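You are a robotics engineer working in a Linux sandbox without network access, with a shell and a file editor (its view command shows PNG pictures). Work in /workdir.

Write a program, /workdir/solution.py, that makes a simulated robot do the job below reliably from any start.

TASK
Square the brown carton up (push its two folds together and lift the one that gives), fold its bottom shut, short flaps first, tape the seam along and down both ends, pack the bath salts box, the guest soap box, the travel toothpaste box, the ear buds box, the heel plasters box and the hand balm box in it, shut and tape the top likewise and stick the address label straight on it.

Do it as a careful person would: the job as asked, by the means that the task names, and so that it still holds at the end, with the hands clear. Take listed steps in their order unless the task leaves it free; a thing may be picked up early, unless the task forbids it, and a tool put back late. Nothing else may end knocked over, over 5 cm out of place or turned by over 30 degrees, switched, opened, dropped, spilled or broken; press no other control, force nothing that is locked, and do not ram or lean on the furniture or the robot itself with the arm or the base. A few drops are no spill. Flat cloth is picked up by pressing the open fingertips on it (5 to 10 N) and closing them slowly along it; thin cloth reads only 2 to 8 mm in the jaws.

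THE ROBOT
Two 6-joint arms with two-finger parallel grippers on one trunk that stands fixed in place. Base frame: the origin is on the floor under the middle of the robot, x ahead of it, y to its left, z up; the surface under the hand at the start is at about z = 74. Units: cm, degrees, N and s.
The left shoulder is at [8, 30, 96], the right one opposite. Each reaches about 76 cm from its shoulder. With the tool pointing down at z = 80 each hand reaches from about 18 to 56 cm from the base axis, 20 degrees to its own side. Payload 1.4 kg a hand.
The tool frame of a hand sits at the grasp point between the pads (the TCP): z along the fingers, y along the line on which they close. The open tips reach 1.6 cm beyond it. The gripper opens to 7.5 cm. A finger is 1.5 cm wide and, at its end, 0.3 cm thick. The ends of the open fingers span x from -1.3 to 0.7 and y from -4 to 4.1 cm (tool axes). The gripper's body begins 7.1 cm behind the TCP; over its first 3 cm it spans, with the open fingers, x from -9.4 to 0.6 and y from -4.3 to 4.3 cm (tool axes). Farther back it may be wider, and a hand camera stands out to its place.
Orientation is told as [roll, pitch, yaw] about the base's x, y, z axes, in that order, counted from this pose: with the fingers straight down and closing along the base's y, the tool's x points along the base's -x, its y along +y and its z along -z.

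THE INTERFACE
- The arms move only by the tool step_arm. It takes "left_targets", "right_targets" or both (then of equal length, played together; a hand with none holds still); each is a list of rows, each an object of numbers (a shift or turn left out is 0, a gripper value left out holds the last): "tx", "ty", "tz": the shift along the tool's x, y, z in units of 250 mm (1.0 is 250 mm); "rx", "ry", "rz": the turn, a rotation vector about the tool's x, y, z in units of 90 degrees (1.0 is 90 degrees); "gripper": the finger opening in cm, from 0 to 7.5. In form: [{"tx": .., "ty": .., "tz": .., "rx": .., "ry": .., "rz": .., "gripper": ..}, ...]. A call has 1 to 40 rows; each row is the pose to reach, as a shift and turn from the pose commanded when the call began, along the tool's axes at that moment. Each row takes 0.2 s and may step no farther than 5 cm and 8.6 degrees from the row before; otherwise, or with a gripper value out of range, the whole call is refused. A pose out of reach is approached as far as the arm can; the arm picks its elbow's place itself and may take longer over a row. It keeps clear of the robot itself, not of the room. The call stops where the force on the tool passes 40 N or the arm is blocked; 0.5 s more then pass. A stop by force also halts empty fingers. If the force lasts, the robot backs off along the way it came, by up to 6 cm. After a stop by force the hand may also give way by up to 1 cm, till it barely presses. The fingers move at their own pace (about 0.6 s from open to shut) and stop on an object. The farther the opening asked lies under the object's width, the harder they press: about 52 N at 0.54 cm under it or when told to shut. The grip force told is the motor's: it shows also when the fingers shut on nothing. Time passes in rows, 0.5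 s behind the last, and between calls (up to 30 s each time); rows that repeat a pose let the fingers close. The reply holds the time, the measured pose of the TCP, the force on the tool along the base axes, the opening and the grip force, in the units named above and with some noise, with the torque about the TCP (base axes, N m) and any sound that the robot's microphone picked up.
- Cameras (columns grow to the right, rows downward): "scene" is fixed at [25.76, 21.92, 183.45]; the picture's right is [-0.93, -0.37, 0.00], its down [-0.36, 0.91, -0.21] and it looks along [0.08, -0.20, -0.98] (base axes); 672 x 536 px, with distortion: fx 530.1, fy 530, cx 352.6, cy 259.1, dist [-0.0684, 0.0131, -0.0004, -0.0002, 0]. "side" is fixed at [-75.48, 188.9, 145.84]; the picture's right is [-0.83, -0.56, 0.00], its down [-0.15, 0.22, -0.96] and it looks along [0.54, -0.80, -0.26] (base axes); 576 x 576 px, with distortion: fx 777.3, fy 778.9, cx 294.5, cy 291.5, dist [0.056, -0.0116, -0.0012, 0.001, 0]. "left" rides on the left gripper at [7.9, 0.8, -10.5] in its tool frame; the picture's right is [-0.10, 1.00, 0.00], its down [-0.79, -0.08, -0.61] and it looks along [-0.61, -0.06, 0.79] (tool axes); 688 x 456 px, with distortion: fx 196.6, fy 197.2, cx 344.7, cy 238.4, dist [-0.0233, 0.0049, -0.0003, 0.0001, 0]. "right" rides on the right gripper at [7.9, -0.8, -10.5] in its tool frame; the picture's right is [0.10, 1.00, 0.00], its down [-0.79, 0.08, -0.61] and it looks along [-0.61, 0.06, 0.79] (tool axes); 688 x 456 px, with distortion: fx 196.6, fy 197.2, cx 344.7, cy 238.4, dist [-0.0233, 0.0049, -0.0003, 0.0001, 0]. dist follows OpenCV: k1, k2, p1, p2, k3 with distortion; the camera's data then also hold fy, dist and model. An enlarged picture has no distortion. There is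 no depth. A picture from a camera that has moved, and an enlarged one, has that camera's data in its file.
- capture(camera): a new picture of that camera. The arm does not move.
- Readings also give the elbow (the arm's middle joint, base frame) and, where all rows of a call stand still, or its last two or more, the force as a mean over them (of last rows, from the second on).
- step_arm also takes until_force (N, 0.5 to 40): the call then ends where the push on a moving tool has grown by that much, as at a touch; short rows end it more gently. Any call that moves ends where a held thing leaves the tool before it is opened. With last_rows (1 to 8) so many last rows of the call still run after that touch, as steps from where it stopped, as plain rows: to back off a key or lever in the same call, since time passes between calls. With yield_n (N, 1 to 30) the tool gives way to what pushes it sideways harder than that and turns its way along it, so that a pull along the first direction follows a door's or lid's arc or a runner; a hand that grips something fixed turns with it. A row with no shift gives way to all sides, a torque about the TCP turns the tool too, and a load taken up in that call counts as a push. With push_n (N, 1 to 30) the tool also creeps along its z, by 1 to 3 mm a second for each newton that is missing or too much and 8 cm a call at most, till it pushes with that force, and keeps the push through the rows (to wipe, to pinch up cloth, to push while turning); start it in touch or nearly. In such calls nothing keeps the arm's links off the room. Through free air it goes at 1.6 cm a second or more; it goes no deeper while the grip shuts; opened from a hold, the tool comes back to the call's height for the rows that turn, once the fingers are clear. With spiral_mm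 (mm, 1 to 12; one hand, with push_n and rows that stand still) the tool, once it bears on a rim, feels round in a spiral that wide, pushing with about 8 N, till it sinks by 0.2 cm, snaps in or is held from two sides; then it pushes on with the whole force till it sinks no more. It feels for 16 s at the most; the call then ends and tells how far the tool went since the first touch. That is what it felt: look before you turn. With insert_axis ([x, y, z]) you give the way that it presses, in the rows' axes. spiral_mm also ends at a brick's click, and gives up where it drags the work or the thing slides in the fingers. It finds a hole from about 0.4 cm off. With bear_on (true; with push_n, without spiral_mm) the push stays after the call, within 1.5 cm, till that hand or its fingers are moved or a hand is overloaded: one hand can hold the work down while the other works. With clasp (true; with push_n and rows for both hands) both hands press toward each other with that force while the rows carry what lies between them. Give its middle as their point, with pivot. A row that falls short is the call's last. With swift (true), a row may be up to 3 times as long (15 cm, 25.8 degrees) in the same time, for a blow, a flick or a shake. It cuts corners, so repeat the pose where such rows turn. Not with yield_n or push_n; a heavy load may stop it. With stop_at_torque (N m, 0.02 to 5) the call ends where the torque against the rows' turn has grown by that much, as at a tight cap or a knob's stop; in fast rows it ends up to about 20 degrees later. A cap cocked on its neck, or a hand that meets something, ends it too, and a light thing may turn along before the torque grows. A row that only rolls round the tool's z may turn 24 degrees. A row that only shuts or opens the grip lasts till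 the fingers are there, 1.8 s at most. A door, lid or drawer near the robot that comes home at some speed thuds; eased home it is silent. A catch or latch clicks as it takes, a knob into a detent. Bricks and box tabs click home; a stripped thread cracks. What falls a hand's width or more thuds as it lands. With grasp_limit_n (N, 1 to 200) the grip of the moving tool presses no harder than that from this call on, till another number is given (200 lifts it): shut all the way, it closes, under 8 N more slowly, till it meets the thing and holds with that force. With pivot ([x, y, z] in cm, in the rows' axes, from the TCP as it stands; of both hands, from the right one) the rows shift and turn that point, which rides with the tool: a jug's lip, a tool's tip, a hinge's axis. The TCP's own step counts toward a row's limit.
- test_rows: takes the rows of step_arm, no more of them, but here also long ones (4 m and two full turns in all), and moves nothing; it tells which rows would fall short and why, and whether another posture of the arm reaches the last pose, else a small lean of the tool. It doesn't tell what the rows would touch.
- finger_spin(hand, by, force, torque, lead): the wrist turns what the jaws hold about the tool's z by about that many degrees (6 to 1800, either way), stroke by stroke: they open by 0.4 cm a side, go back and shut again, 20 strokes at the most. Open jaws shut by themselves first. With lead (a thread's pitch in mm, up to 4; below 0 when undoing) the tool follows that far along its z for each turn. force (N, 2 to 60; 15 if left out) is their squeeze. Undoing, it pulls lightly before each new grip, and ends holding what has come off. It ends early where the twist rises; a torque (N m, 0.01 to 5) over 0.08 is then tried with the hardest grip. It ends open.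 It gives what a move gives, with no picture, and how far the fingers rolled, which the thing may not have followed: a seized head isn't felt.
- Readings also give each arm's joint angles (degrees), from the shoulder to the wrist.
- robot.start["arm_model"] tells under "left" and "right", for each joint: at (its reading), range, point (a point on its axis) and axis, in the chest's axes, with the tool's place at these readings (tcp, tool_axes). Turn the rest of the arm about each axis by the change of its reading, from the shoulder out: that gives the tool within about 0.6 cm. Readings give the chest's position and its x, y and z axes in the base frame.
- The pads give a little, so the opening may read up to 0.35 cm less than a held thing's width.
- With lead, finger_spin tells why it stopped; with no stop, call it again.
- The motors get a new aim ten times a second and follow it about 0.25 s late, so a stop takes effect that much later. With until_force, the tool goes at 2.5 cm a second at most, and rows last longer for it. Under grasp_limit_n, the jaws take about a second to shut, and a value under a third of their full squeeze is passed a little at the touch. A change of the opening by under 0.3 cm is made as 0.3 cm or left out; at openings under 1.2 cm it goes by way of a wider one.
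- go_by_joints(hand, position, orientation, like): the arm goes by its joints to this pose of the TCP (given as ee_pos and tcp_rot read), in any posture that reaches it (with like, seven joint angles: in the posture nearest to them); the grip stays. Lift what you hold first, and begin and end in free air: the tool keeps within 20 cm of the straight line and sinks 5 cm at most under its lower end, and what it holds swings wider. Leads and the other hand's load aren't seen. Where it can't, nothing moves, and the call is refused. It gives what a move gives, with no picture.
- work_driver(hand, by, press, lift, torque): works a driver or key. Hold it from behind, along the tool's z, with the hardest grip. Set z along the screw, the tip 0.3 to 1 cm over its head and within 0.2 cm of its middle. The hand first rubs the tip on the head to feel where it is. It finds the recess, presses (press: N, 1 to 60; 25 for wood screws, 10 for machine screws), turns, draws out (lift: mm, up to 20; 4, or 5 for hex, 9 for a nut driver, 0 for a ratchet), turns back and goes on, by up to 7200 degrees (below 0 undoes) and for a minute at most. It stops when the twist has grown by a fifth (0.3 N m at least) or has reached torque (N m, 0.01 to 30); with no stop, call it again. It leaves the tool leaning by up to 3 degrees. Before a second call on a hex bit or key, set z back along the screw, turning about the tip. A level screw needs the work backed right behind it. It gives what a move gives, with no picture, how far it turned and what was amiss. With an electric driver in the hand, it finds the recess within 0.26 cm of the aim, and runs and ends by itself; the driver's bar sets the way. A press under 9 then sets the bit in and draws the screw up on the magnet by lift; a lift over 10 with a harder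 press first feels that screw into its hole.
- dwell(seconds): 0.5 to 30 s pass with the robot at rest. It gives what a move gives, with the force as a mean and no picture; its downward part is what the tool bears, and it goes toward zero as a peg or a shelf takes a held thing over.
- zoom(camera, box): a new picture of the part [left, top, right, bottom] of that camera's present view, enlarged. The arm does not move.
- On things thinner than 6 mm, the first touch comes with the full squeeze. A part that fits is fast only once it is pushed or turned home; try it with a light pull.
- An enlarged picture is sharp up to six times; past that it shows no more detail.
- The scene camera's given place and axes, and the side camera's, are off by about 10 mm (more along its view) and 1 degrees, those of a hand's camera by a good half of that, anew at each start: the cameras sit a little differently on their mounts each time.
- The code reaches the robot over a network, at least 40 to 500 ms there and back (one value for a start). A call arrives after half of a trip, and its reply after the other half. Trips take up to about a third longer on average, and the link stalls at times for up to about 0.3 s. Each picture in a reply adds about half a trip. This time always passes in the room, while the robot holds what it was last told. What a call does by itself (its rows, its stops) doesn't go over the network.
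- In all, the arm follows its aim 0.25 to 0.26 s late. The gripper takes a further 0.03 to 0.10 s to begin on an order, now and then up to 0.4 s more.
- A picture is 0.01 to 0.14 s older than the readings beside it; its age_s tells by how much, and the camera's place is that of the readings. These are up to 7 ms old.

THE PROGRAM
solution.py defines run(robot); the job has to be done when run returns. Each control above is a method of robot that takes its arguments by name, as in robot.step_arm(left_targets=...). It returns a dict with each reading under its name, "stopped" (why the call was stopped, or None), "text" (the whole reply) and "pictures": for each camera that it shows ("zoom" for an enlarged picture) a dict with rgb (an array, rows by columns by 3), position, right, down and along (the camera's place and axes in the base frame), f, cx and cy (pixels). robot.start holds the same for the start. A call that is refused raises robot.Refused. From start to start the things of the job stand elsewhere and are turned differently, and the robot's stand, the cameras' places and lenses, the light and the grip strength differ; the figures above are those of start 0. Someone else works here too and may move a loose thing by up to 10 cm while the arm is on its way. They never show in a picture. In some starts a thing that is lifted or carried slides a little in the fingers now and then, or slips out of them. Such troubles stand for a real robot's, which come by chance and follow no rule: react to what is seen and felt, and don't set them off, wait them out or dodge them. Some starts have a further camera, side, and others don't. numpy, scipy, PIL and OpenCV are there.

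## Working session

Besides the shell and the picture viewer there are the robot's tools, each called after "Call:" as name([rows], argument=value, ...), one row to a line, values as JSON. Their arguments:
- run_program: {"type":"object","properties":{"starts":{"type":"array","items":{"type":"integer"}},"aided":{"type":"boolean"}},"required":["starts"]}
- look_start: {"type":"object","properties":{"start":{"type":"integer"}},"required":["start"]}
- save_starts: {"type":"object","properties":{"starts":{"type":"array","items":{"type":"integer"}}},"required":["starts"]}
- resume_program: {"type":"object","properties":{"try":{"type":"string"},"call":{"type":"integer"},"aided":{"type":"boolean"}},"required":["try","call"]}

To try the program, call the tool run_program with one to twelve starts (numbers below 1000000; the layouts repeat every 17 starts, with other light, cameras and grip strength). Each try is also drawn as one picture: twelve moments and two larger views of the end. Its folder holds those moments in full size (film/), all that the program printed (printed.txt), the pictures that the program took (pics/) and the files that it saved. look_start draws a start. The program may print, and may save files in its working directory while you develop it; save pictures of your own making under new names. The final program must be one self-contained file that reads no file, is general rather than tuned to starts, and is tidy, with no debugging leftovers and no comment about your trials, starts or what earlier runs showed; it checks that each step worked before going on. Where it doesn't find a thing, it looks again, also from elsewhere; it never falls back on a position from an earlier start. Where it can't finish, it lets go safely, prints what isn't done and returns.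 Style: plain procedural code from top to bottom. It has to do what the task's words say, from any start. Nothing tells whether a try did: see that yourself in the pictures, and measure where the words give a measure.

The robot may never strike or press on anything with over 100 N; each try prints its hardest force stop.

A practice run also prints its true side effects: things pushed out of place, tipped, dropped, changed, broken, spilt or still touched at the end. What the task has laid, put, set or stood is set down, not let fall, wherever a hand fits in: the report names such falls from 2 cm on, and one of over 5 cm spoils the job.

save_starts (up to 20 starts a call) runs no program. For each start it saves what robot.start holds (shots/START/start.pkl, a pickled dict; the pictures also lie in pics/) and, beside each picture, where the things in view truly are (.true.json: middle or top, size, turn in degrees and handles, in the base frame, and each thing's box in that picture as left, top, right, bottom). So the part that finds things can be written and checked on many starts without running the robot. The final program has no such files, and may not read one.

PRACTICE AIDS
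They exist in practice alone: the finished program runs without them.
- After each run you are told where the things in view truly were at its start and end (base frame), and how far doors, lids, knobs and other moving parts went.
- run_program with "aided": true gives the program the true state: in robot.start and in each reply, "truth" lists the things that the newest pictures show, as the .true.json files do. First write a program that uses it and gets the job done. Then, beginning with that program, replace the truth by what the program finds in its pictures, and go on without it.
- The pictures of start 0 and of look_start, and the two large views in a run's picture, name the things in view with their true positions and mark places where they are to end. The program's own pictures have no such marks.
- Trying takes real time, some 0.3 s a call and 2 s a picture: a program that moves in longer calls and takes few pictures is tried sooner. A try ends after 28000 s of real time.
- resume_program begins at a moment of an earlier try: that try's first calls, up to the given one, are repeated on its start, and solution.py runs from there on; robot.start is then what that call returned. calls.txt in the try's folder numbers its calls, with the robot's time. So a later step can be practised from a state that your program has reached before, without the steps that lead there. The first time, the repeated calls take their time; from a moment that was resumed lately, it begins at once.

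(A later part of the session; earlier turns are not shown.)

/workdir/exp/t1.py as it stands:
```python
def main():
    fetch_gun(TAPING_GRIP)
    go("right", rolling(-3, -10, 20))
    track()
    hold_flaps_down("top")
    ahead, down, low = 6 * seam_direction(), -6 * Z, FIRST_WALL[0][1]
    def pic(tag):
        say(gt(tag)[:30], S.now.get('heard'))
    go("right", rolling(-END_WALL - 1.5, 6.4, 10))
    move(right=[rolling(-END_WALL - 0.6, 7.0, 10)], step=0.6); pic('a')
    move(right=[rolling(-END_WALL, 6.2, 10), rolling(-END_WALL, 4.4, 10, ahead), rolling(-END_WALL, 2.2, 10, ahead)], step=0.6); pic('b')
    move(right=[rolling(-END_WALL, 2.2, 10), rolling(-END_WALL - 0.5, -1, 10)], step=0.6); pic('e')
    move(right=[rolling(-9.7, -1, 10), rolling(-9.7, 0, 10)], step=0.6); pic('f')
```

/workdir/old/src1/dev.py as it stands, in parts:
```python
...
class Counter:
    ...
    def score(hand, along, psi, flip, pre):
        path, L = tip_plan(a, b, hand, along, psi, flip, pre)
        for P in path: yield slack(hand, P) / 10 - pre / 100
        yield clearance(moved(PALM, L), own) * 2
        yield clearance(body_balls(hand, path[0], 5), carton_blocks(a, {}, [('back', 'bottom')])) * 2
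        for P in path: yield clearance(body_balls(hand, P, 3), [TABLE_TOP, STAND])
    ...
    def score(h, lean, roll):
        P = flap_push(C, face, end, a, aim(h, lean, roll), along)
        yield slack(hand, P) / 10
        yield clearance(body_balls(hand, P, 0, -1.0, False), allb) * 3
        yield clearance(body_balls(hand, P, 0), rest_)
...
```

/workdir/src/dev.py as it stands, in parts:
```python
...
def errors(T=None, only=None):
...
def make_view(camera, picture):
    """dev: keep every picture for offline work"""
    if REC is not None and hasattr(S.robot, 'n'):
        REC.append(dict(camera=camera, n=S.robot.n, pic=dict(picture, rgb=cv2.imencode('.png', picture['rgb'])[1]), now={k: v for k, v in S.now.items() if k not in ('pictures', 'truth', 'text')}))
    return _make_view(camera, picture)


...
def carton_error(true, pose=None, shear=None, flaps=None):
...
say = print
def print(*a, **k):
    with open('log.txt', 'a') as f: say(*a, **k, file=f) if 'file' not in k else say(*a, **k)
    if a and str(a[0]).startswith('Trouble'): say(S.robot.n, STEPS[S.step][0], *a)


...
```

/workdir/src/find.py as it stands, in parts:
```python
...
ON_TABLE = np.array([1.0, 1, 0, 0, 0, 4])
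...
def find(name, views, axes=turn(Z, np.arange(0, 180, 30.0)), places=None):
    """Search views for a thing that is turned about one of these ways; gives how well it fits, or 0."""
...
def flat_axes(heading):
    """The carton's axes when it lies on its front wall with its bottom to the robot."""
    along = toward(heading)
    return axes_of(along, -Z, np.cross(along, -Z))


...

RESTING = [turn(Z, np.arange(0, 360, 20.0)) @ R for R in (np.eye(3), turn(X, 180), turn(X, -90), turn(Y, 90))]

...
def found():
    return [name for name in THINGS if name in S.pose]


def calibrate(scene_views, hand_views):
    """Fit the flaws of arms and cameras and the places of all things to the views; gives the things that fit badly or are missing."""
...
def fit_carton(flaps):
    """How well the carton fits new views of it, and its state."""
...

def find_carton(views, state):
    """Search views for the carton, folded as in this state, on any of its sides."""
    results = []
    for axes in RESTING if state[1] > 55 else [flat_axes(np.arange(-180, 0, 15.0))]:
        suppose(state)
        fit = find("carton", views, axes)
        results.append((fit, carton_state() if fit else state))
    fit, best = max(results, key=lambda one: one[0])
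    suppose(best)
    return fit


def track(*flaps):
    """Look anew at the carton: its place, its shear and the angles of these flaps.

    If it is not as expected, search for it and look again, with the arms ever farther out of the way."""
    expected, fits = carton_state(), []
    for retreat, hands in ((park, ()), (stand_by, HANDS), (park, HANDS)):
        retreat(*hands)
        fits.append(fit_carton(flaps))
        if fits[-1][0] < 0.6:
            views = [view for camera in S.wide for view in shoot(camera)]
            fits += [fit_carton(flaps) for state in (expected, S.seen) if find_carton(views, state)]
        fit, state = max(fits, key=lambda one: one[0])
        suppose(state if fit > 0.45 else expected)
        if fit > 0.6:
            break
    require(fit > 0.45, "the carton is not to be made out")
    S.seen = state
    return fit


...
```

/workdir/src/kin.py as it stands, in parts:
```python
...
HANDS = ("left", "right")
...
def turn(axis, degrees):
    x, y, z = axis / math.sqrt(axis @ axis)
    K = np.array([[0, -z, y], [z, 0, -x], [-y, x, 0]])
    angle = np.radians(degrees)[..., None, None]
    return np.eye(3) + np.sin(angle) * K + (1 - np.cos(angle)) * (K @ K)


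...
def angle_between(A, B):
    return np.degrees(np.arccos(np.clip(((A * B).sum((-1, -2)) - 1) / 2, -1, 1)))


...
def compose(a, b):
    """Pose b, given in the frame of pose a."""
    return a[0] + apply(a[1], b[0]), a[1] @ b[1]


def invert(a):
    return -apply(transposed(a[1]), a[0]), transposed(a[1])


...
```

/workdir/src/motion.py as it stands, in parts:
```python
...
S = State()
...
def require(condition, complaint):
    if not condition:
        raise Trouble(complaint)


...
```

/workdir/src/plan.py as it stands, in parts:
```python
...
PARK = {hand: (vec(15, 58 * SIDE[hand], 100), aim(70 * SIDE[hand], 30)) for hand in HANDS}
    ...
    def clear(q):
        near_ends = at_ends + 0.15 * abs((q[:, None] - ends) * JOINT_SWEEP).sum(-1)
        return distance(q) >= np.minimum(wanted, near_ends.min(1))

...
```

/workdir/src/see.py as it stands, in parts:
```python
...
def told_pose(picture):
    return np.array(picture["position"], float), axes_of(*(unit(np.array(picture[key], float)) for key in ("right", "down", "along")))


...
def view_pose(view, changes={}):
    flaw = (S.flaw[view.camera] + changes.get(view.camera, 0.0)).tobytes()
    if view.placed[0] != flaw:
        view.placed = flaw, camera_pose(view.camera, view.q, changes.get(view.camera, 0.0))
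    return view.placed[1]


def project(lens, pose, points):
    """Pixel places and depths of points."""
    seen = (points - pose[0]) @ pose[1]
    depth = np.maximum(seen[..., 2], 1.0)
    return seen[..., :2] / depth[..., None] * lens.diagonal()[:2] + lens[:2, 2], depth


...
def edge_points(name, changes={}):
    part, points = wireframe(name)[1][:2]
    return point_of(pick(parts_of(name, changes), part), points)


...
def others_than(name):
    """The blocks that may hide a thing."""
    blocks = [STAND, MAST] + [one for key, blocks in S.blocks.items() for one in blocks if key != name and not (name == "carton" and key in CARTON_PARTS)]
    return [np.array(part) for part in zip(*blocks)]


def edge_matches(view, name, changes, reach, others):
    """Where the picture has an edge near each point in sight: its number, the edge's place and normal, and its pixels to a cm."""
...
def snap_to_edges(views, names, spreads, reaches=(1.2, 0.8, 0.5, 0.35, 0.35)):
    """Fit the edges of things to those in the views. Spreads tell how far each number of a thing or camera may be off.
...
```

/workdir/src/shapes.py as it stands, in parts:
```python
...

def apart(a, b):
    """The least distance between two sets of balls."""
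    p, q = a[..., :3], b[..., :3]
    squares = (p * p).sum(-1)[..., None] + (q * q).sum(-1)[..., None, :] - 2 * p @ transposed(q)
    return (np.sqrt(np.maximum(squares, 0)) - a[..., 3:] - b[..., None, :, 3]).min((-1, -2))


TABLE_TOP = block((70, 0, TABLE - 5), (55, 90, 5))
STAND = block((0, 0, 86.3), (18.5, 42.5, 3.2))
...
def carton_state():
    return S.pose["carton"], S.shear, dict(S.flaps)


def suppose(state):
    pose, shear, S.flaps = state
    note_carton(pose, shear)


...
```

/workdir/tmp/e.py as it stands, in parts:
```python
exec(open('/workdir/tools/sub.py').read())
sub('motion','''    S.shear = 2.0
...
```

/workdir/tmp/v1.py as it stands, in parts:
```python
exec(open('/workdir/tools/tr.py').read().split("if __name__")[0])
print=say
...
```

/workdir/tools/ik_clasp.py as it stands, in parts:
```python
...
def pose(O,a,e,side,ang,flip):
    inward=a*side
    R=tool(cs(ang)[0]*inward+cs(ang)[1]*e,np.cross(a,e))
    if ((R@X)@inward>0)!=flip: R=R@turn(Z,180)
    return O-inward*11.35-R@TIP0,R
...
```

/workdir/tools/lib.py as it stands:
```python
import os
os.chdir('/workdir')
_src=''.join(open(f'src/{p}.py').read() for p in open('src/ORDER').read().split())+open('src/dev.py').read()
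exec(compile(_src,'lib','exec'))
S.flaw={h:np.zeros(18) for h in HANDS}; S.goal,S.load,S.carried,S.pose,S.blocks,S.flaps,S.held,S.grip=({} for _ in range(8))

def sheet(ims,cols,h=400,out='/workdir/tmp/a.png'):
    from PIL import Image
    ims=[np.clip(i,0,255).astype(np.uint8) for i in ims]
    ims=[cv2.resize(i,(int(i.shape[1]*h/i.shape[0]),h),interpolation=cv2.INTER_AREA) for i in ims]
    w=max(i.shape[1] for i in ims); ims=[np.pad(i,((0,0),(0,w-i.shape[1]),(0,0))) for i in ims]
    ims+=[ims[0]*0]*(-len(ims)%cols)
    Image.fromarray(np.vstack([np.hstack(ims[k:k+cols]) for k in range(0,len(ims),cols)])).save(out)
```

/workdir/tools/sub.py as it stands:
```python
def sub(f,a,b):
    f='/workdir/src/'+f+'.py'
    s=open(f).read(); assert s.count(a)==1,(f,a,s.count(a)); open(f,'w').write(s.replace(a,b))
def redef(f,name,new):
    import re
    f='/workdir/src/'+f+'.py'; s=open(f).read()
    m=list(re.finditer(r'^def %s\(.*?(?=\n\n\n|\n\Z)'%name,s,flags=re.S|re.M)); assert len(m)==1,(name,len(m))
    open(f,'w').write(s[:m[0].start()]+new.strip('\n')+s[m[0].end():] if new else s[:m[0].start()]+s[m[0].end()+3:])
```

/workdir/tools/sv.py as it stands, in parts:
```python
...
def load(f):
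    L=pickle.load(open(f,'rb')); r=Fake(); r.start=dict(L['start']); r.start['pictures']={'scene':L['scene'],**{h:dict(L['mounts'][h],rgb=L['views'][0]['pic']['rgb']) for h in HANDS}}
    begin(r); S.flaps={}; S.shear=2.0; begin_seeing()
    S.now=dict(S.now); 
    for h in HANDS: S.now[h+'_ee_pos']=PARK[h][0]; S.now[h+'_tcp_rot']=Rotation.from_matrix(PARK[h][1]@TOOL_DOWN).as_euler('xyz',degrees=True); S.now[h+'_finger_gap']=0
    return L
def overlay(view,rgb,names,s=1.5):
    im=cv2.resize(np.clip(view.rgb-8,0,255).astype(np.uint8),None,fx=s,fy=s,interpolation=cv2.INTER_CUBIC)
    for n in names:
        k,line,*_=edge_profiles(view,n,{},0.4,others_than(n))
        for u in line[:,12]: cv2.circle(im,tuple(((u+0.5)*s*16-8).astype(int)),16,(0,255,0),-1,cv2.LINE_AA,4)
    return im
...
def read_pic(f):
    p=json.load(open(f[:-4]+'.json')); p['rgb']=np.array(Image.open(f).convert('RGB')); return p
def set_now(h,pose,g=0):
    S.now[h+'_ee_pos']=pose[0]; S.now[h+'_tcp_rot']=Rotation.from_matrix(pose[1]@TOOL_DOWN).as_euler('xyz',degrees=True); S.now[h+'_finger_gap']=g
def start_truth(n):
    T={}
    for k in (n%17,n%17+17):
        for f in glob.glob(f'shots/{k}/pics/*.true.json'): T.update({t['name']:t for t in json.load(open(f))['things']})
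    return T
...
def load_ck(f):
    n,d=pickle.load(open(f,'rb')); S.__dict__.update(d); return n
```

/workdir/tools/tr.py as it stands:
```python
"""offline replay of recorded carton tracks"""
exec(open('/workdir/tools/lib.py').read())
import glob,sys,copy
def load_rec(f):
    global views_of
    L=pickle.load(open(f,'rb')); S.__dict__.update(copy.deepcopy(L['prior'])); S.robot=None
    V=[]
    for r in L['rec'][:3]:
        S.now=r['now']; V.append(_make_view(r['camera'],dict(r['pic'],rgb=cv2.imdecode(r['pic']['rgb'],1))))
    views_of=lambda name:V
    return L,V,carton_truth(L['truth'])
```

```bash
cd /workdir && export OMP_NUM_THREADS=1 OPENBLAS_NUM_THREADS=1 && python3 - <<'EOF'
exec(open('/workdir/tools/sub.py').read())
sub('src/find.py','''RESTING = [turn(Z, np.arange(0, 360, 20.0)) @ R for R in (np.eye(3), turn(X, 180), turn(X, -90), turn(Y, 90))]''',
'''RESTING = np.concatenate([turn(Z, np.arange(0, 360, 20.0)) @ R
                          for R in (np.eye(3), turn(X, 180), turn(X, 90), turn(X, -90), turn(Y, 90))])''')
redef('src/find.py','find_carton','''def find_carton(views, state):
    """Search views for the carton, folded as in this state, on any of its sides; the less it is turned, the likelier."""
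    R, results = state[0][1], [(0, state)]
    turned = RESTING[np.argsort([angle_between(one, R) for one in RESTING])]
    for axes in np.split(turned, (6, 24, 45, 68)) if state[1] > 55 else [flat_axes(np.arange(-180, 0, 15.0))]:
        suppose(state)
        fit = find("carton", views, axes)
        if fit:
            results.append((fit - angle_between(S.pose["carton"][1], R) / 400, carton_state()))
    fit, best = max(results, key=lambda one: one[0])
    suppose(best)
    return fit
''')
sub('src/find.py','''        if fit > 0.6:
            break
    require(fit > 0.45''','''        if fit > 0.55:
            break
    require(fit > 0.45''')
redef('src/shapes.py','apart','''def apart(a, b):
    """The least distance between some balls and one set of others."""
    least, p = np.full(a.shape[:-2], 99.0), a[..., :3]
    for some in np.array_split(b, 1 + len(b) * a.size // 4000000):
        squares = (p * p).sum(-1)[..., None] + (some[:, :3] ** 2).sum(-1) - 2 * p @ some[:, :3].T
        least = np.minimum(least, (np.sqrt(np.maximum(squares, 0)) - a[..., 3:] - some[:, 3]).min((-1, -2), initial=99))
    return least
''')
EOF
grep -n "apart(" src/*.py | grep -v "^src/shapes" | cut -c1-220; grep -n "def angle_between" -A5 src/kin.py
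cat > tmp/q1.py <<'EOF'
exec(open('/workdir/tools/tr.py').read())
def draw(v):
    im=v.rgb.copy()
    for p in project(v.lens,view_pose(v),edge_points('carton'))[0]:
        cv2.circle(im,tuple(int(x) for x in p),1,(0,255,0),-1)
    return im
ims=[]
for f in ['runs/113_start48/rec_0239_track.pkl','runs/113_start48/rec_0404_track.pkl']:
    L,V,T=load_rec(f)
    f,st=fit_carton(())
    say('fit from prior',f,carton_error(T))
    ims+=[draw(v) for v in V]
    for v in V: say(v.camera, snap_to_edges([v],['carton'],{'carton':np.r_[0.01*ON_TABLE]},(0.35,)))
sheet(ims,3,420)
EOF
python3 tmp/q1.py
```

```text
src/plan.py:43:            free = np.minimum(free, apart(balls, neighbour) - 1.0)
src/plan.py:117:        return np.where(slack(hand, poses) > -3, np.minimum(clearance(balls, blocks), apart(balls, neighbour) - 1.0), -99)
79:def angle_between(A, B):
80-    return np.degrees(np.arccos(np.clip(((A * B).sum((-1, -2)) - 1) / 2, -1, 1)))
81-
82-
83-def axes_of(x, y, z):
84-    return np.stack(np.broadcast_arrays(x, y, z), -1)
fit from prior 0.6524163568773235 (0.3,0.1,0.1) hd 0.1 sh 1 
scene {'carton': 0.917098445595855}
left {'carton': 0.946236559139785}
right {'carton': 0.0}
fit from prior 0.5506607929515418 (0.2,-0.7,0.0) hd 0.1 sh 5 
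scene {'carton': 0.7951219512195122}
left {'carton': 0.5040650406504065}
right {'carton': 0.1891891891891892}Traceback (most recent call last):
  File "<stdin>", line 2, in <module>
  File "<string>", line 3, in sub
FileNotFoundError: [Errno 2] No such file or directory: '/workdir/src/src/find.py.py'
```

View /workdir/tmp/a.png

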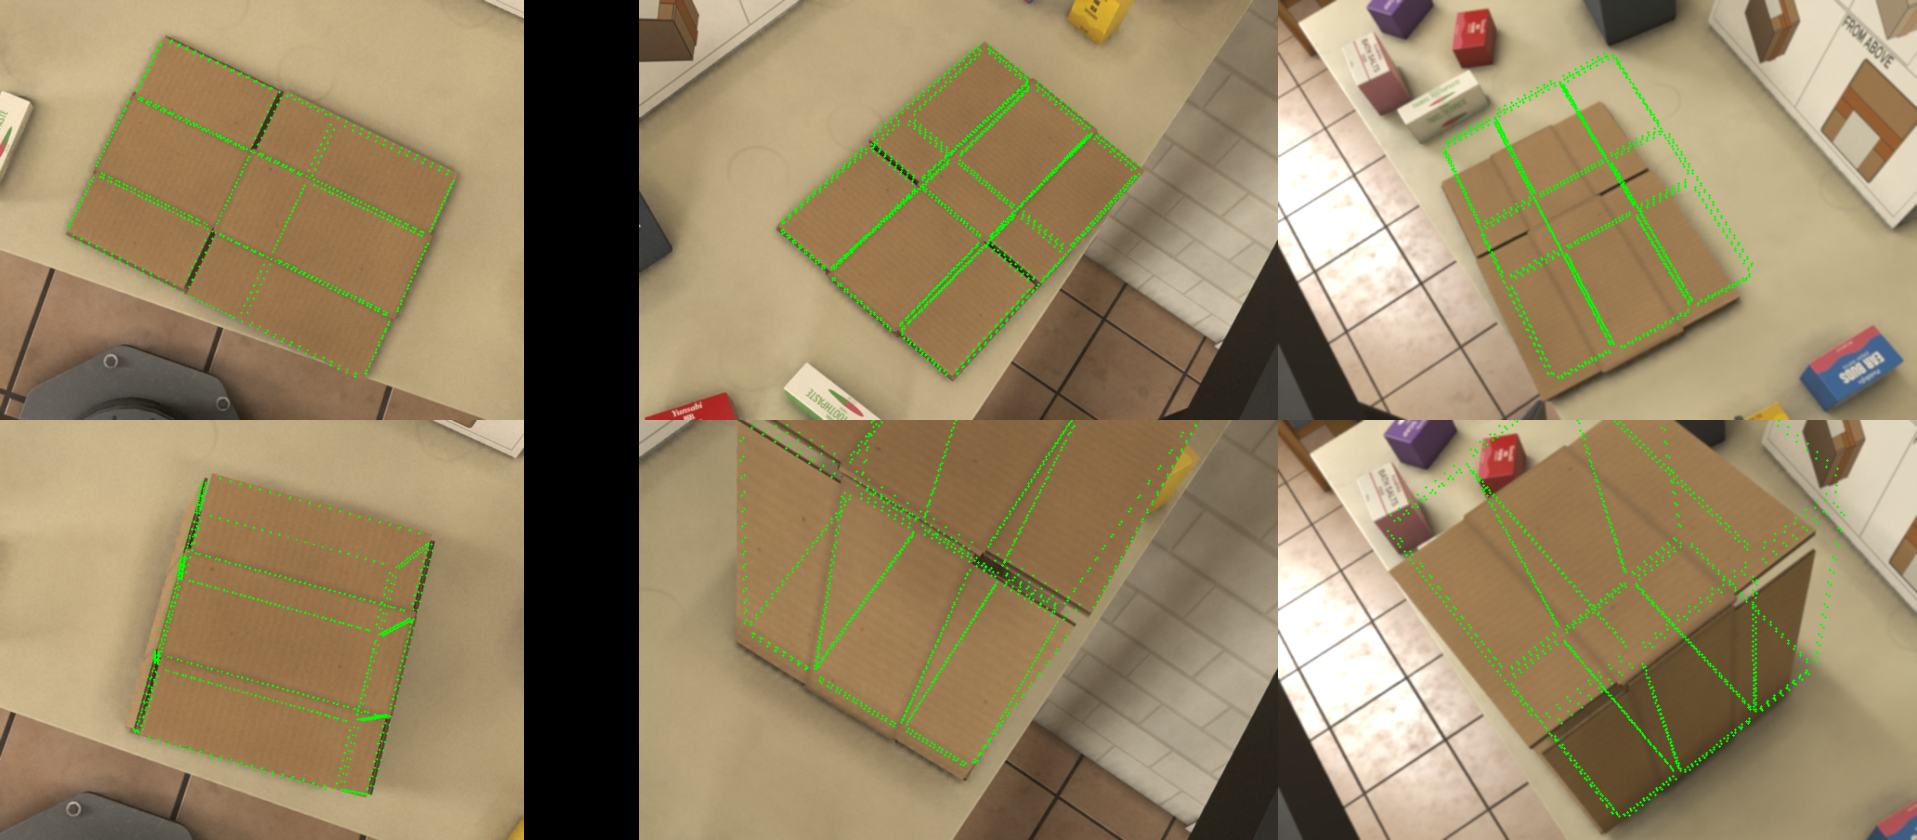

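```bash
cd /workdir && cat tools/sub.py; sed -n 1,12p runs/113_start48/log.txt | cut -c1-420
```

```text
def sub(f,a,b):
    f='/workdir/src/'+f+'.py'
    s=open(f).read(); assert s.count(a)==1,(f,a,s.count(a)); open(f,'w').write(s.replace(a,b))
def redef(f,name,new):
    import re
    f='/workdir/src/'+f+'.py'; s=open(f).read()
    m=list(re.finditer(r'^def %s\(.*?(?=\n\n\n|\n\Z)'%name,s,flags=re.S|re.M)); assert len(m)==1,(name,len(m))
    open(f,'w').write(s[:m[0].start()]+new.strip('\n')+s[m[0].end():] if new else s[:m[0].start()]+s[m[0].end()+3:])
64 ca73 le67 gu67 la82 he79 tr68 gu73 ba67 ha70 ea74
bath  0.3,0.1,1|carto 0.4,0.1,0|ear b 0.5,0.1,0|guest 0.3,0.1,1|gun 0.5,-0.0,1|hand  0.4,-0.2,-0|heel  0.4,0.2,1|label 0.4,0.1,1|trave 0.5,0.2,0
DONE find the things cpu 23 == checkpoint 01 at call 64 t=173.5
69 SEEN  moved 4.4
76 SEEN gun 0.9,-0.6,-1 moved 4.5
76 TROUBLE Trouble('the gun has moved') @ turn_gun:2117 > take_gun:2088 > stayed:1350 > require:191  th=2.0  [47.3, 5.4, 74.2] -97.0 0
Trouble: the gun has moved
83 TRACK true [46.4 -2.  74.6] hd -97 up [-0. -1. -0.] th 2  | prior (0.4,0.1,0.0) hd 0.2 sh 0  | seen (0.2,0.1,0.1) hd 0.1 sh 1  0.6
89 SEEN gun 0.5,-0.2,1 moved 0.6
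96 SEEN gun 0.7,-0.7,-1 moved 0.5
99 first_good 1 2.8
99 gun to [ 43.  -55.   76.9] 35.0
```

```bash
cd /workdir && export OMP_NUM_THREADS=1 OPENBLAS_NUM_THREADS=1 && python3 - <<'EOF'
exec(open('/workdir/tools/sub.py').read())
sub('find','''RESTING = [turn(Z, np.arange(0, 360, 20.0)) @ R for R in (np.eye(3), turn(X, 180), turn(X, -90), turn(Y, 90))]''',
'''RESTING = np.concatenate([turn(Z, np.arange(0, 360, 20.0)) @ R
                          for R in (np.eye(3), turn(X, 180), turn(X, 90), turn(X, -90), turn(Y, 90))])''')
redef('find','find_carton','''def find_carton(views, state):
    """Search views for the carton, folded as in this state, on any of its sides; the less it is turned, the likelier."""
    R, results = state[0][1], [(0, state)]
    turned = RESTING[np.argsort(angle_between(RESTING, R))]
    for axes in np.split(turned, (6, 24, 45, 68)) if state[1] > 55 else [flat_axes(np.arange(-180, 0, 15.0))]:
        suppose(state)
        fit = find("carton", views, axes)
        if fit:
            results.append((fit - angle_between(S.pose["carton"][1], R) / 400, carton_state()))
    fit, best = max(results, key=lambda one: one[0])
    suppose(best)
    return fit
''')
sub('find','''        if fit > 0.6:
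            break
    require(fit > 0.45''','''        if fit > 0.55:
            break
    require(fit > 0.45''')
redef('shapes','apart','''def apart(a, b):
    """The least distance between some balls and one set of others."""
    least, p = np.full(a.shape[:-2], 99.0), a[..., :3]
    for some in np.array_split(b, 1 + len(b) * a.size // 8000000):
        squares = (p * p).sum(-1)[..., None] + (some[:, :3] ** 2).sum(-1) - 2 * p @ some[:, :3].T
        least = np.minimum(least, (np.sqrt(np.maximum(squares, 0)) - a[..., 3:] - some[:, 3]).min((-1, -2), initial=99))
    return least
''')
EOF
cat tools/surv.py; ls runs/113_start48/pics | head -40; ls runs/113_start48 | grep -v "^rec_" ; grep -n "survey\|calibrate" src/dev.py
```

```text
exec(open('/workdir/tmp/t1.py').read().split("if __name__")[0])
print=say
for n in map(int,sys.argv[1].split(',')):
    sc,H,T=get(n); S.pose.clear(); S.blocks.clear(); S.former.clear(); S.flaw={k:v*0 for k,v in S.flaw.items()}; S.shear=2.0; S.flaps={}
    for v in sc+H: v.placed=[None]
    bad=calibrate(sc,H); e=errors(T)
    print(n,bad,[x for x in e.split('|') if 'gun' in x or 'MISS' in x or max(abs(float(y))/k for y,k in zip(x[6:].split(',') if x[:3]!='gun' else '000',(.6,.6,4)))>1])
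000_left.json
000_left.png
000_right.json
000_right.png
000_scene.json
000_scene.png
000_side.json
000_side.png
006_scene.json
006_scene.png
011_left.json
011_left.png
017_left.json
017_left.png
022_left.json
022_left.png
026_left.json
026_left.png
029_left.json
029_left.png
034_left.json
034_left.png
038_left.json
038_left.png
043_left.json
043_left.png
050_right.json
050_right.png
056_right.json
056_right.png
061_right.json
061_right.png
065_right.json
065_right.png
068_right.json
068_right.png
073_right.json
073_right.png
077_right.json
077_right.png
calls.txt
ck_01.pkl
ck_02.pkl
ck_03.pkl
ck_04.pkl
ck_end.pkl
film
film.png
log.txt
pics
printed.txt
solution.py
```

```bash
cd /workdir && cat tmp/t1.py; cat runs/113_start48/pics/050_right.json; echo; ls runs/113_start48/pics | wc -l; sed -n 1,60p src/dev.py | cut -c1-200
```

```text
exec(open('/workdir/tools/sv.py').read())
def get(n):
    if os.path.exists(f'runs/078_start{n}'): sc,H,T=load_run(f'runs/078_start{n}')
    else:
        L=load(f'runs/077_start{n}/survey.pkl'); sc=[make_view('scene',L['scene'])]; H=hand_views(L); T=L['truth']
    S.flaw,P=pickle.load(open(f'tmp/cal_{n}.pkl','rb'))
    for k,p in P.items(): note(k,p)
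    return sc,H,T
if __name__=='__main__':
  ims=[]
  for n in range(17):
    sc,H,T=get(n); v=sc[0]
    P=vec(*np.meshgrid(np.arange(115,0,-0.4),np.arange(90,-90,-0.4),indexing='ij'),74)
    px,_=project(v.lens,view_pose(v),P)
    im=np.clip(cv2.remap(v.rgb,px.astype(np.float32),None,cv2.INTER_LINEAR),0,255).astype(np.uint8)
    for y in range(-80,81,20): cv2.line(im,(int((90-y)/0.4),0),(int((90-y)/0.4),8),(255,0,0),1)
    for x in range(20,101,20): cv2.line(im,(0,int((115-x)/0.4)),(8,int((115-x)/0.4)),(255,0,0),1)
    cv2.putText(im,str(n),(15,25),0,0.7,(255,0,0),2)
    ims.append(im)
  sheet(ims,4)
{"position": [39.06, -51.38, 94.96], "right": [-0.2425, 0.1442, -0.9594], "down": [-0.9214, 0.2755, 0.2742], "along": [0.3038, 0.9505, 0.0661], "f": 196.6, "cx": 344.7, "cy": 238.4, "fy": 197.2, "dist": [-0.0233, 0.0049, -0.0003, 0.0001, 0], "model": "radial", "age_s": 0.037}
484


# ---------------------------------------------------------------- DEV harness
import pickle, os, traceback, time
from PIL import Image
np.set_printoptions(precision=2, suppress=True, linewidth=200, legacy="1.25")
cs = cos_sin


class Counter:
    def __init__(self, robot, n=0):
        self._r = robot; self.n = n; self.start = robot.start; self.Refused = robot.Refused
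        self.truth = {}; self.union = {}
        self._t(robot.start)

    def _t(self, r):
        if r.get("truth"):
            self.truth = {k: t for k, t in self.truth.items() if "now" not in t}
        for t in r.get("truth") or []:
            self.truth[t["name"]] = self.union[t["name"]] = t

    def __getattr__(self, name):
        f = getattr(self._r, name)
        def call(**k):
            try:
                r = f(**k)
            finally:
                self.n += 1
            self._t(r)
            for key in r:
                if "sound" in key or "heard" in key: print(f"  [call {self.n} {key}: {r[key]}]")
            if r.get("stopped"):
                print(f"  [call {self.n} {name}: {r['stopped'][:70]} F {r.get('left_ft_force')} {r.get('right_ft_force')}]")
            for l in r.get("text", "").split("\n"):
                if name != "test_rows" and any(w in l for w in ("short", "clear of", "reach")): print(f"  [call {self.n} text: {l[:250]}]")
            return r
        return call


def checkpoint(name):
    d = {k: v for k, v in S.__dict__.items() if k != "robot"}
    d["now"] = {k: v for k, v in S.now.items() if k not in ("pictures", "truth")}
    d.pop("debug", None)
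    if "wide" in d: d["wide"] = {k: dict(p, rgb=np.zeros(p["rgb"].shape[:2] + (0,), np.uint8)) for k, p in S.wide.items()}
    pickle.dump((S.robot.n, d), open(f"ck_{name}.pkl", "wb"))
    print(f"== checkpoint {name} at call {S.robot.n} t={S.now['clock']}")


def dev_begin(robot, resume=None):
    if resume:
        n, d = pickle.loads(resume)
        S.__dict__.update(d)
        S.robot = Counter(robot, n)
        for k in ('carried', 'pose', 'blocks', 'flaps', 'held', 'grip'): S.__dict__.setdefault(k, {})
        S.sounds = []; S.__dict__.setdefault('unsure', set()); S.__dict__.setdefault('packed', set()); S.__dict__.setdefault('awkward', set())
        S.__dict__.setdefault('lead', {h: np.zeros(6) for h in HANDS})
        S.load = {h: l for h, l in S.__dict__.get('load', {}).items() if l[0]}
    else:
        begin(Counter(robot)); S.flaps = {}
```

```bash
cd /workdir && export OMP_NUM_THREADS=1 OPENBLAS_NUM_THREADS=1 && cat tools/sv.py; ls runs/113_start48/pics | sed -n 36,52p; python3 - <<'EOF'
import pickle,numpy as np,glob
np.set_printoptions(precision=1,suppress=True,linewidth=200)
for f in sorted(glob.glob('runs/113_start*/ck_01.pkl')):
    import types
    try: n,d=pickle.load(open(f,'rb'))
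    except Exception as e: print(e); break
    print(f[9:16],'L',d['flaw']['left'][:12],'\n        R',d['flaw']['right'][:12])
EOF
```

```text
exec(open('/workdir/tools/lib.py').read())
import glob,sys,time
NAMES={'brown carton':'carton','red tape gun':'gun','address label':'label','packing leaflet':'leaflet'}
class Fake:
    pass
def load(f):
    L=pickle.load(open(f,'rb')); r=Fake(); r.start=dict(L['start']); r.start['pictures']={'scene':L['scene'],**{h:dict(L['mounts'][h],rgb=L['views'][0]['pic']['rgb']) for h in HANDS}}
    begin(r); S.flaps={}; S.shear=2.0; begin_seeing()
    S.now=dict(S.now); 
    for h in HANDS: S.now[h+'_ee_pos']=PARK[h][0]; S.now[h+'_tcp_rot']=Rotation.from_matrix(PARK[h][1]@TOOL_DOWN).as_euler('xyz',degrees=True); S.now[h+'_finger_gap']=0
    return L
def overlay(view,rgb,names,s=1.5):
    im=cv2.resize(np.clip(view.rgb-8,0,255).astype(np.uint8),None,fx=s,fy=s,interpolation=cv2.INTER_CUBIC)
    for n in names:
        k,line,*_=edge_profiles(view,n,{},0.4,others_than(n))
        for u in line[:,12]: cv2.circle(im,tuple(((u+0.5)*s*16-8).astype(int)),16,(0,255,0),-1,cv2.LINE_AA,4)
    return im
def undist(p): return cv2.undistort(p['rgb'],lens_of(p),np.array(p['dist'])) if 'dist' in p else p['rgb']
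def hand_views(L):
    out=[]; keep=S.now
    for v in L['views']:
        S.now=v['now']; out.append(make_view(v['hand'],v['pic']))
    S.now=keep; return out
def zoom_views(L):
    out=[]
    for n,p in L['zooms'].items(): out.append(make_view('scene',p)); out[-1].name=NAMES.get(n,n)
    return out
def sheet(ims,cols,f='tmp/a.png',w=1900):
    H=max(i.shape[0] for i in ims); W=max(i.shape[1] for i in ims)
    ims=[np.pad(i,((0,H-i.shape[0]),(0,W-i.shape[1]),(0,0))) for i in ims]; ims+=[np.zeros_like(ims[0])]*(-len(ims)%cols)
    im=np.vstack([np.hstack(ims[k:k+cols]) for k in range(0,len(ims),cols)]); s=min(1,w/im.shape[1])
    Image.fromarray(cv2.resize(im,None,fx=s,fy=s,interpolation=cv2.INTER_AREA)).save(f)
def set_truth(T):
    for k,t in T.items():
        n=NAMES.get(k,k)
        if n not in THINGS: continue
        p=np.array(t['centre'])
        if n=='carton': R=flat_axes(t['yaw']); note(n,(p-R@wall_frame('front',S.shear)[0],R))
        else: note(n,(vec(p[0],p[1],THINGS[n].height),turn(Z,t['yaw'])))
FINGER_ENDS=vec(0.65,(0,0),1.6)
def find_finger_ends(hand, views):
    """The pixels at the ends of the open fingers, which stay dark in all of a hand's views."""
    bright, ends = np.max([view.rgb[..., 1] for view in views], 0).astype(np.float32), []
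    for place in project(views[0].lens, S.mount[hand], FINGER_ENDS)[0]:
        patch = cv2.resize(cv2.getRectSubPix(bright, (41, 41), tuple(place)), None, fx=5, fy=5, interpolation=cv2.INTER_CUBIC)
        rows, columns = np.nonzero(patch < np.percentile(patch, (3, 50)).mean())
        ends.append(place + (vec(columns[rows < rows.min() + 10].mean(), rows.min()) - 102) / 5)
    return np.array(ends)


COL={'table':(150,150,120),'floor':(160,110,100),'dark':(30,30,30),'white':(255,255,255),'brown':(150,90,20),'tape':(255,130,0),'red':(255,0,0),'pink':(255,130,180),'purple':(150,0,200),'blue':(0,60,255),'yellow':(255,255,0),'green':(0,200,0)}
def cmap(v,s=3.7):
    im=(v.colours@np.array([COL[e[0]] for e in PALETTE],np.float32)); im[~v.free]=im[~v.free]*0.3+(0,90,90)
    return cv2.resize(im.astype(np.uint8),None,fx=s,fy=s,interpolation=cv2.INTER_NEAREST)
import json
def read_pic(f):
    p=json.load(open(f[:-4]+'.json')); p['rgb']=np.array(Image.open(f).convert('RGB')); return p
def set_now(h,pose,g=0):
    S.now[h+'_ee_pos']=pose[0]; S.now[h+'_tcp_rot']=Rotation.from_matrix(pose[1]@TOOL_DOWN).as_euler('xyz',degrees=True); S.now[h+'_finger_gap']=g
def start_truth(n):
    T={}
    for k in (n%17,n%17+17):
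        for f in glob.glob(f'shots/{k}/pics/*.true.json'): T.update({t['name']:t for t in json.load(open(f))['things']})
    return T
def load_run(d):
    n=int(d.rstrip('/').split('start')[1]); r=Fake(); r.start=pickle.load(open(f'shots/{n}/start.pkl','rb')); begin(r); begin_seeing(); S.now=dict(S.now); sc,H=[],[]
    for f in sorted(glob.glob(d+'/pics/*.png')):
        k,cam=os.path.basename(f)[:-4].split('_')
        if k=='000' or len(H)==16: continue
        p=read_pic(f)
        for h in HANDS: set_now(h,compose(told_pose(p),invert(S.mount[h])) if h==cam else PARK[h])
        (sc if cam=='scene' else H).append(make_view(cam,p))
    return sc,H,start_truth(n)
def load_ck(f):
    n,d=pickle.load(open(f,'rb')); S.__dict__.update(d); return n
068_right.png
073_right.json
073_right.png
077_right.json
077_right.png
082_right.json
082_right.png
085_zoom.json
085_zoom.png
087_zoom.json
087_zoom.png
088_scene.json
088_scene.png
089_left.json
089_left.png
090_right.json
090_right.png
start18 L [ 0.3 -0.1  0.2 -0.1  0.2  1.   0.2  0.3  0.1 -0.   0.2  0.1] 
        R [ 0.   0.3  0.2  2.6  0.8 -1.4  0.5  0.1 -0.3  0.3  0.4  0.1]
start29 L [ 0.  -0.4 -0.1 -2.9 -1.2 -1.6  0.1  0.3 -1.  -0.7  0.1 -0. ] 
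        R [ 0.1  0.  -0.2 -0.1 -0.2  1.7 -0.5  0.6  0.  -0.5 -0.1  0.1]
start30 L [ 0.6  0.6  0.1 -1.5  2.1 -1.   0.   0.2  0.4  0.   0.3  0.2] 
        R [-0.2  0.3  0.2 -0.5  0.6  2.4 -0.3  0.4 -0.5 -0.5 -0.1  0.1]
start32 L [ 0.2 -0.   0.4 -3.9  0.5 -1.4  0.3  0.5 -0.5  0.5  0.3  0.1] 
        R [-0.   0.2 -0.1  3.  -0.4  0.8 -0.1 -0.3  0.  -0.3  0.6  0.5]
start33 L [-0.2 -0.   0.3  0.7 -1.5 -0.7 -0.2  0.3  0.9  0.3 -0.   0. ] 
        R [ 0.4 -0.6  0.3 -0.3  1.5 -2.9 -0.2 -0.3  0.2 -0.4 -0.3 -0.2]
start34 L [-0.1  0.5  0.2 -0.1 -0.9  0.3  0.5  1.  -0.7 -0.1 -0.2 -0.3] 
        R [ 0.  -0.  -0.2 -1.2  0.7 -2.3  0.  -0.9 -0.5 -0.6  0.  -0. ]
start37 L [-0.   0.2 -0.2 -0.   0.1  4.4 -0.3  0.1  1.  -0.4  0.4  0.5] 
        R [ 0.1  0.2  0.6 -0.7  0.9  7.  -0.1 -0.1 -0.4 -0.3  0.3  0.3]
start38 L [ 0.4  0.3  0.3 -0.   1.3  1.8  0.2 -0.3 -0.2  0.3 -0.  -0. ] 
        R [-0.1 -0.6  0.7 -5.   0.5 -0.6  0.4 -0.1 -0.6  0.6  0.  -0.1]
start39 L [-0.3 -0.   0.2 -0.6 -1.6 -0.   0.1  0.2  0.9 -0.1  0.2  0.1] 
        R [ 0.1  0.5 -0.1 -2.2  0.4 -0.1 -0.8 -0.2 -0.   0.5 -0.4 -0.1]
start41 L [-0.5 -0.1  0.1 -3.7 -2.9  3.1 -0.5  0.5  0.7 -0.4  0.1  0.2] 
        R [ 0.6 -0.2  0.7  2.4  2.   1.   0.5  0.3 -0.4  0.3  0.1 -0. ]
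start44 L [-0.2  0.4  0.1  5.1  0.3  0.3 -0.4  0.2 -0.4  0.   0.4  0.4] 
        R [ 0.1 -0.4  0.1 -0.6  0.1 -2.3  0.4  0.5  0.6 -0.4 -0.  -0.1]
start48 L [ 0.3  0.2 -0.3 -0.2  0.7 -2.4  0.4 -0.1  1.  -0.1  0.1 -0.1] 
        R [ 1.   0.2  0.   0.5  1.8 -1.8  0.8 -1.  -0.3 -1.4  0.1 -0.2]
```

```bash
cd /workdir && export OMP_NUM_THREADS=1 OPENBLAS_NUM_THREADS=1 && cat >> tools/sv.py <<'EOF'
def load_any(d):
    """survey views of any run with a ck_01"""
    load_ck(d+'/ck_01.pkl'); S.fitted=dict(S.flaw); S.flaw={k:v*0 for k,v in S.flaw.items()}; S.white={}; S.former={}
    S.pose.clear(); S.blocks.clear(); S.shear=2.0; S.flaps={}; S.now=dict(S.now); sc,H=[],[]
    for f in sorted(glob.glob(d+'/pics/*.png')):
        k,cam=os.path.basename(f)[:-4].split('_')
        if k=='000' or len(H)==16 or len(k)>3: continue
        p=read_pic(f)
        for h in HANDS: set_now(h,compose(told_pose(p),invert(S.mount[h])) if h==cam else PARK[h])
        (sc if cam=='scene' else H).append(make_view(cam,p))
    return sc,H,start_truth(int(d.rstrip('/').split('start')[1]))
def per_view(V):
    return [round(100*sum((m:=edge_matches(v,n,{},0.35,others_than(n)))[0].size for n in found())/(5+sum(edge_matches(v,n,{},0.35,others_than(n))[-1] for n in found()))) for v in V]
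EOF
cat > tmp/q3.py <<'EOF'
exec(open('/workdir/tools/sv.py').read())
sc,H,T=load_any('runs/113_start48')
_climb=climb
def climb(score,name,steps,rounds=3):
    b=score({}); r=_climb(score,name,steps,rounds)
    if name in HANDS: say(name,b,r,S.flaw[name][:6])
    return r
bad=calibrate(sc,H); say(bad,errors(T)); say(S.flaw); say(per_view(sc+H))
sheet([overlay(v,None,found(),1) for v in H[8:]],3)
EOF
time python3 tmp/q3.py
```

```text
Traceback (most recent call last):
  File "/workdir/tmp/q3.py", line 2, in <module>
    sc,H,T=load_any('runs/113_start48')
           ~~~~~~~~^^^^^^^^^^^^^^^^^^^^
  File "<string>", line 85, in load_any
  File "lib", line 3022, in make_view
AttributeError: 'State' object has no attribute 'robot'

real	0m0.629s
user	0m0.560s
sys	0m0.059s
```

```bash
cd /workdir && export OMP_NUM_THREADS=1 OPENBLAS_NUM_THREADS=1 && sed -i "s/S.pose.clear(); S.blocks.clear(); S.shear=2.0; S.flaps={}; S.now=dict(S.now); sc,H=\[\],\[\]/S.robot=None; S.pose.clear(); S.blocks.clear(); S.shear=2.0; S.flaps={}; S.now=dict(S.now); sc,H=[],[]/" tools/sv.py && time python3 tmp/q3.py
```

```text
left 0.5562288049979496 4.812153420298716 [ 2.  -1.   0.  -1.5  0.   0. ]
right 2.1437406202403797 3.405964948991052 [1. 0. 0. 0. 3. 0.]
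[] bath  0.3,0.2,1|carto 0.4,0.1,0|ear b 0.6,0.1,0|guest 0.3,0.1,1|hand  0.4,-0.2,-0|heel  0.4,0.2,1|label 0.4,0.1,1|trave 0.5,0.2,0
{'left': array([ 0.33,  0.17, -0.32, -0.23,  0.67, -2.4 ,  0.44, -0.06,  1.  , -0.06,  0.13, -0.05,  0.38,  0.23, -0.41, -0.06, -0.12,  0.  ]), 'right': array([ 1.01,  0.21,  0.01,  0.52,  1.81, -1.75,  0.79, -1.03, -0.26, -1.42,  0.05, -0.2 , -0.28, -0.18, -0.06, -0.36,  0.31,  0.  ]), 'scene': array([-0.19,  1.16, -0.34, -1.05,  0.61, -0.59])}
[98, 99, 98, 98, 97, 96, 98, 98, 98, 89, 40, 50, 90, 90, 81, 67, 61]
real	0m17.925s
user	0m17.760s
sys	0m0.166s
```

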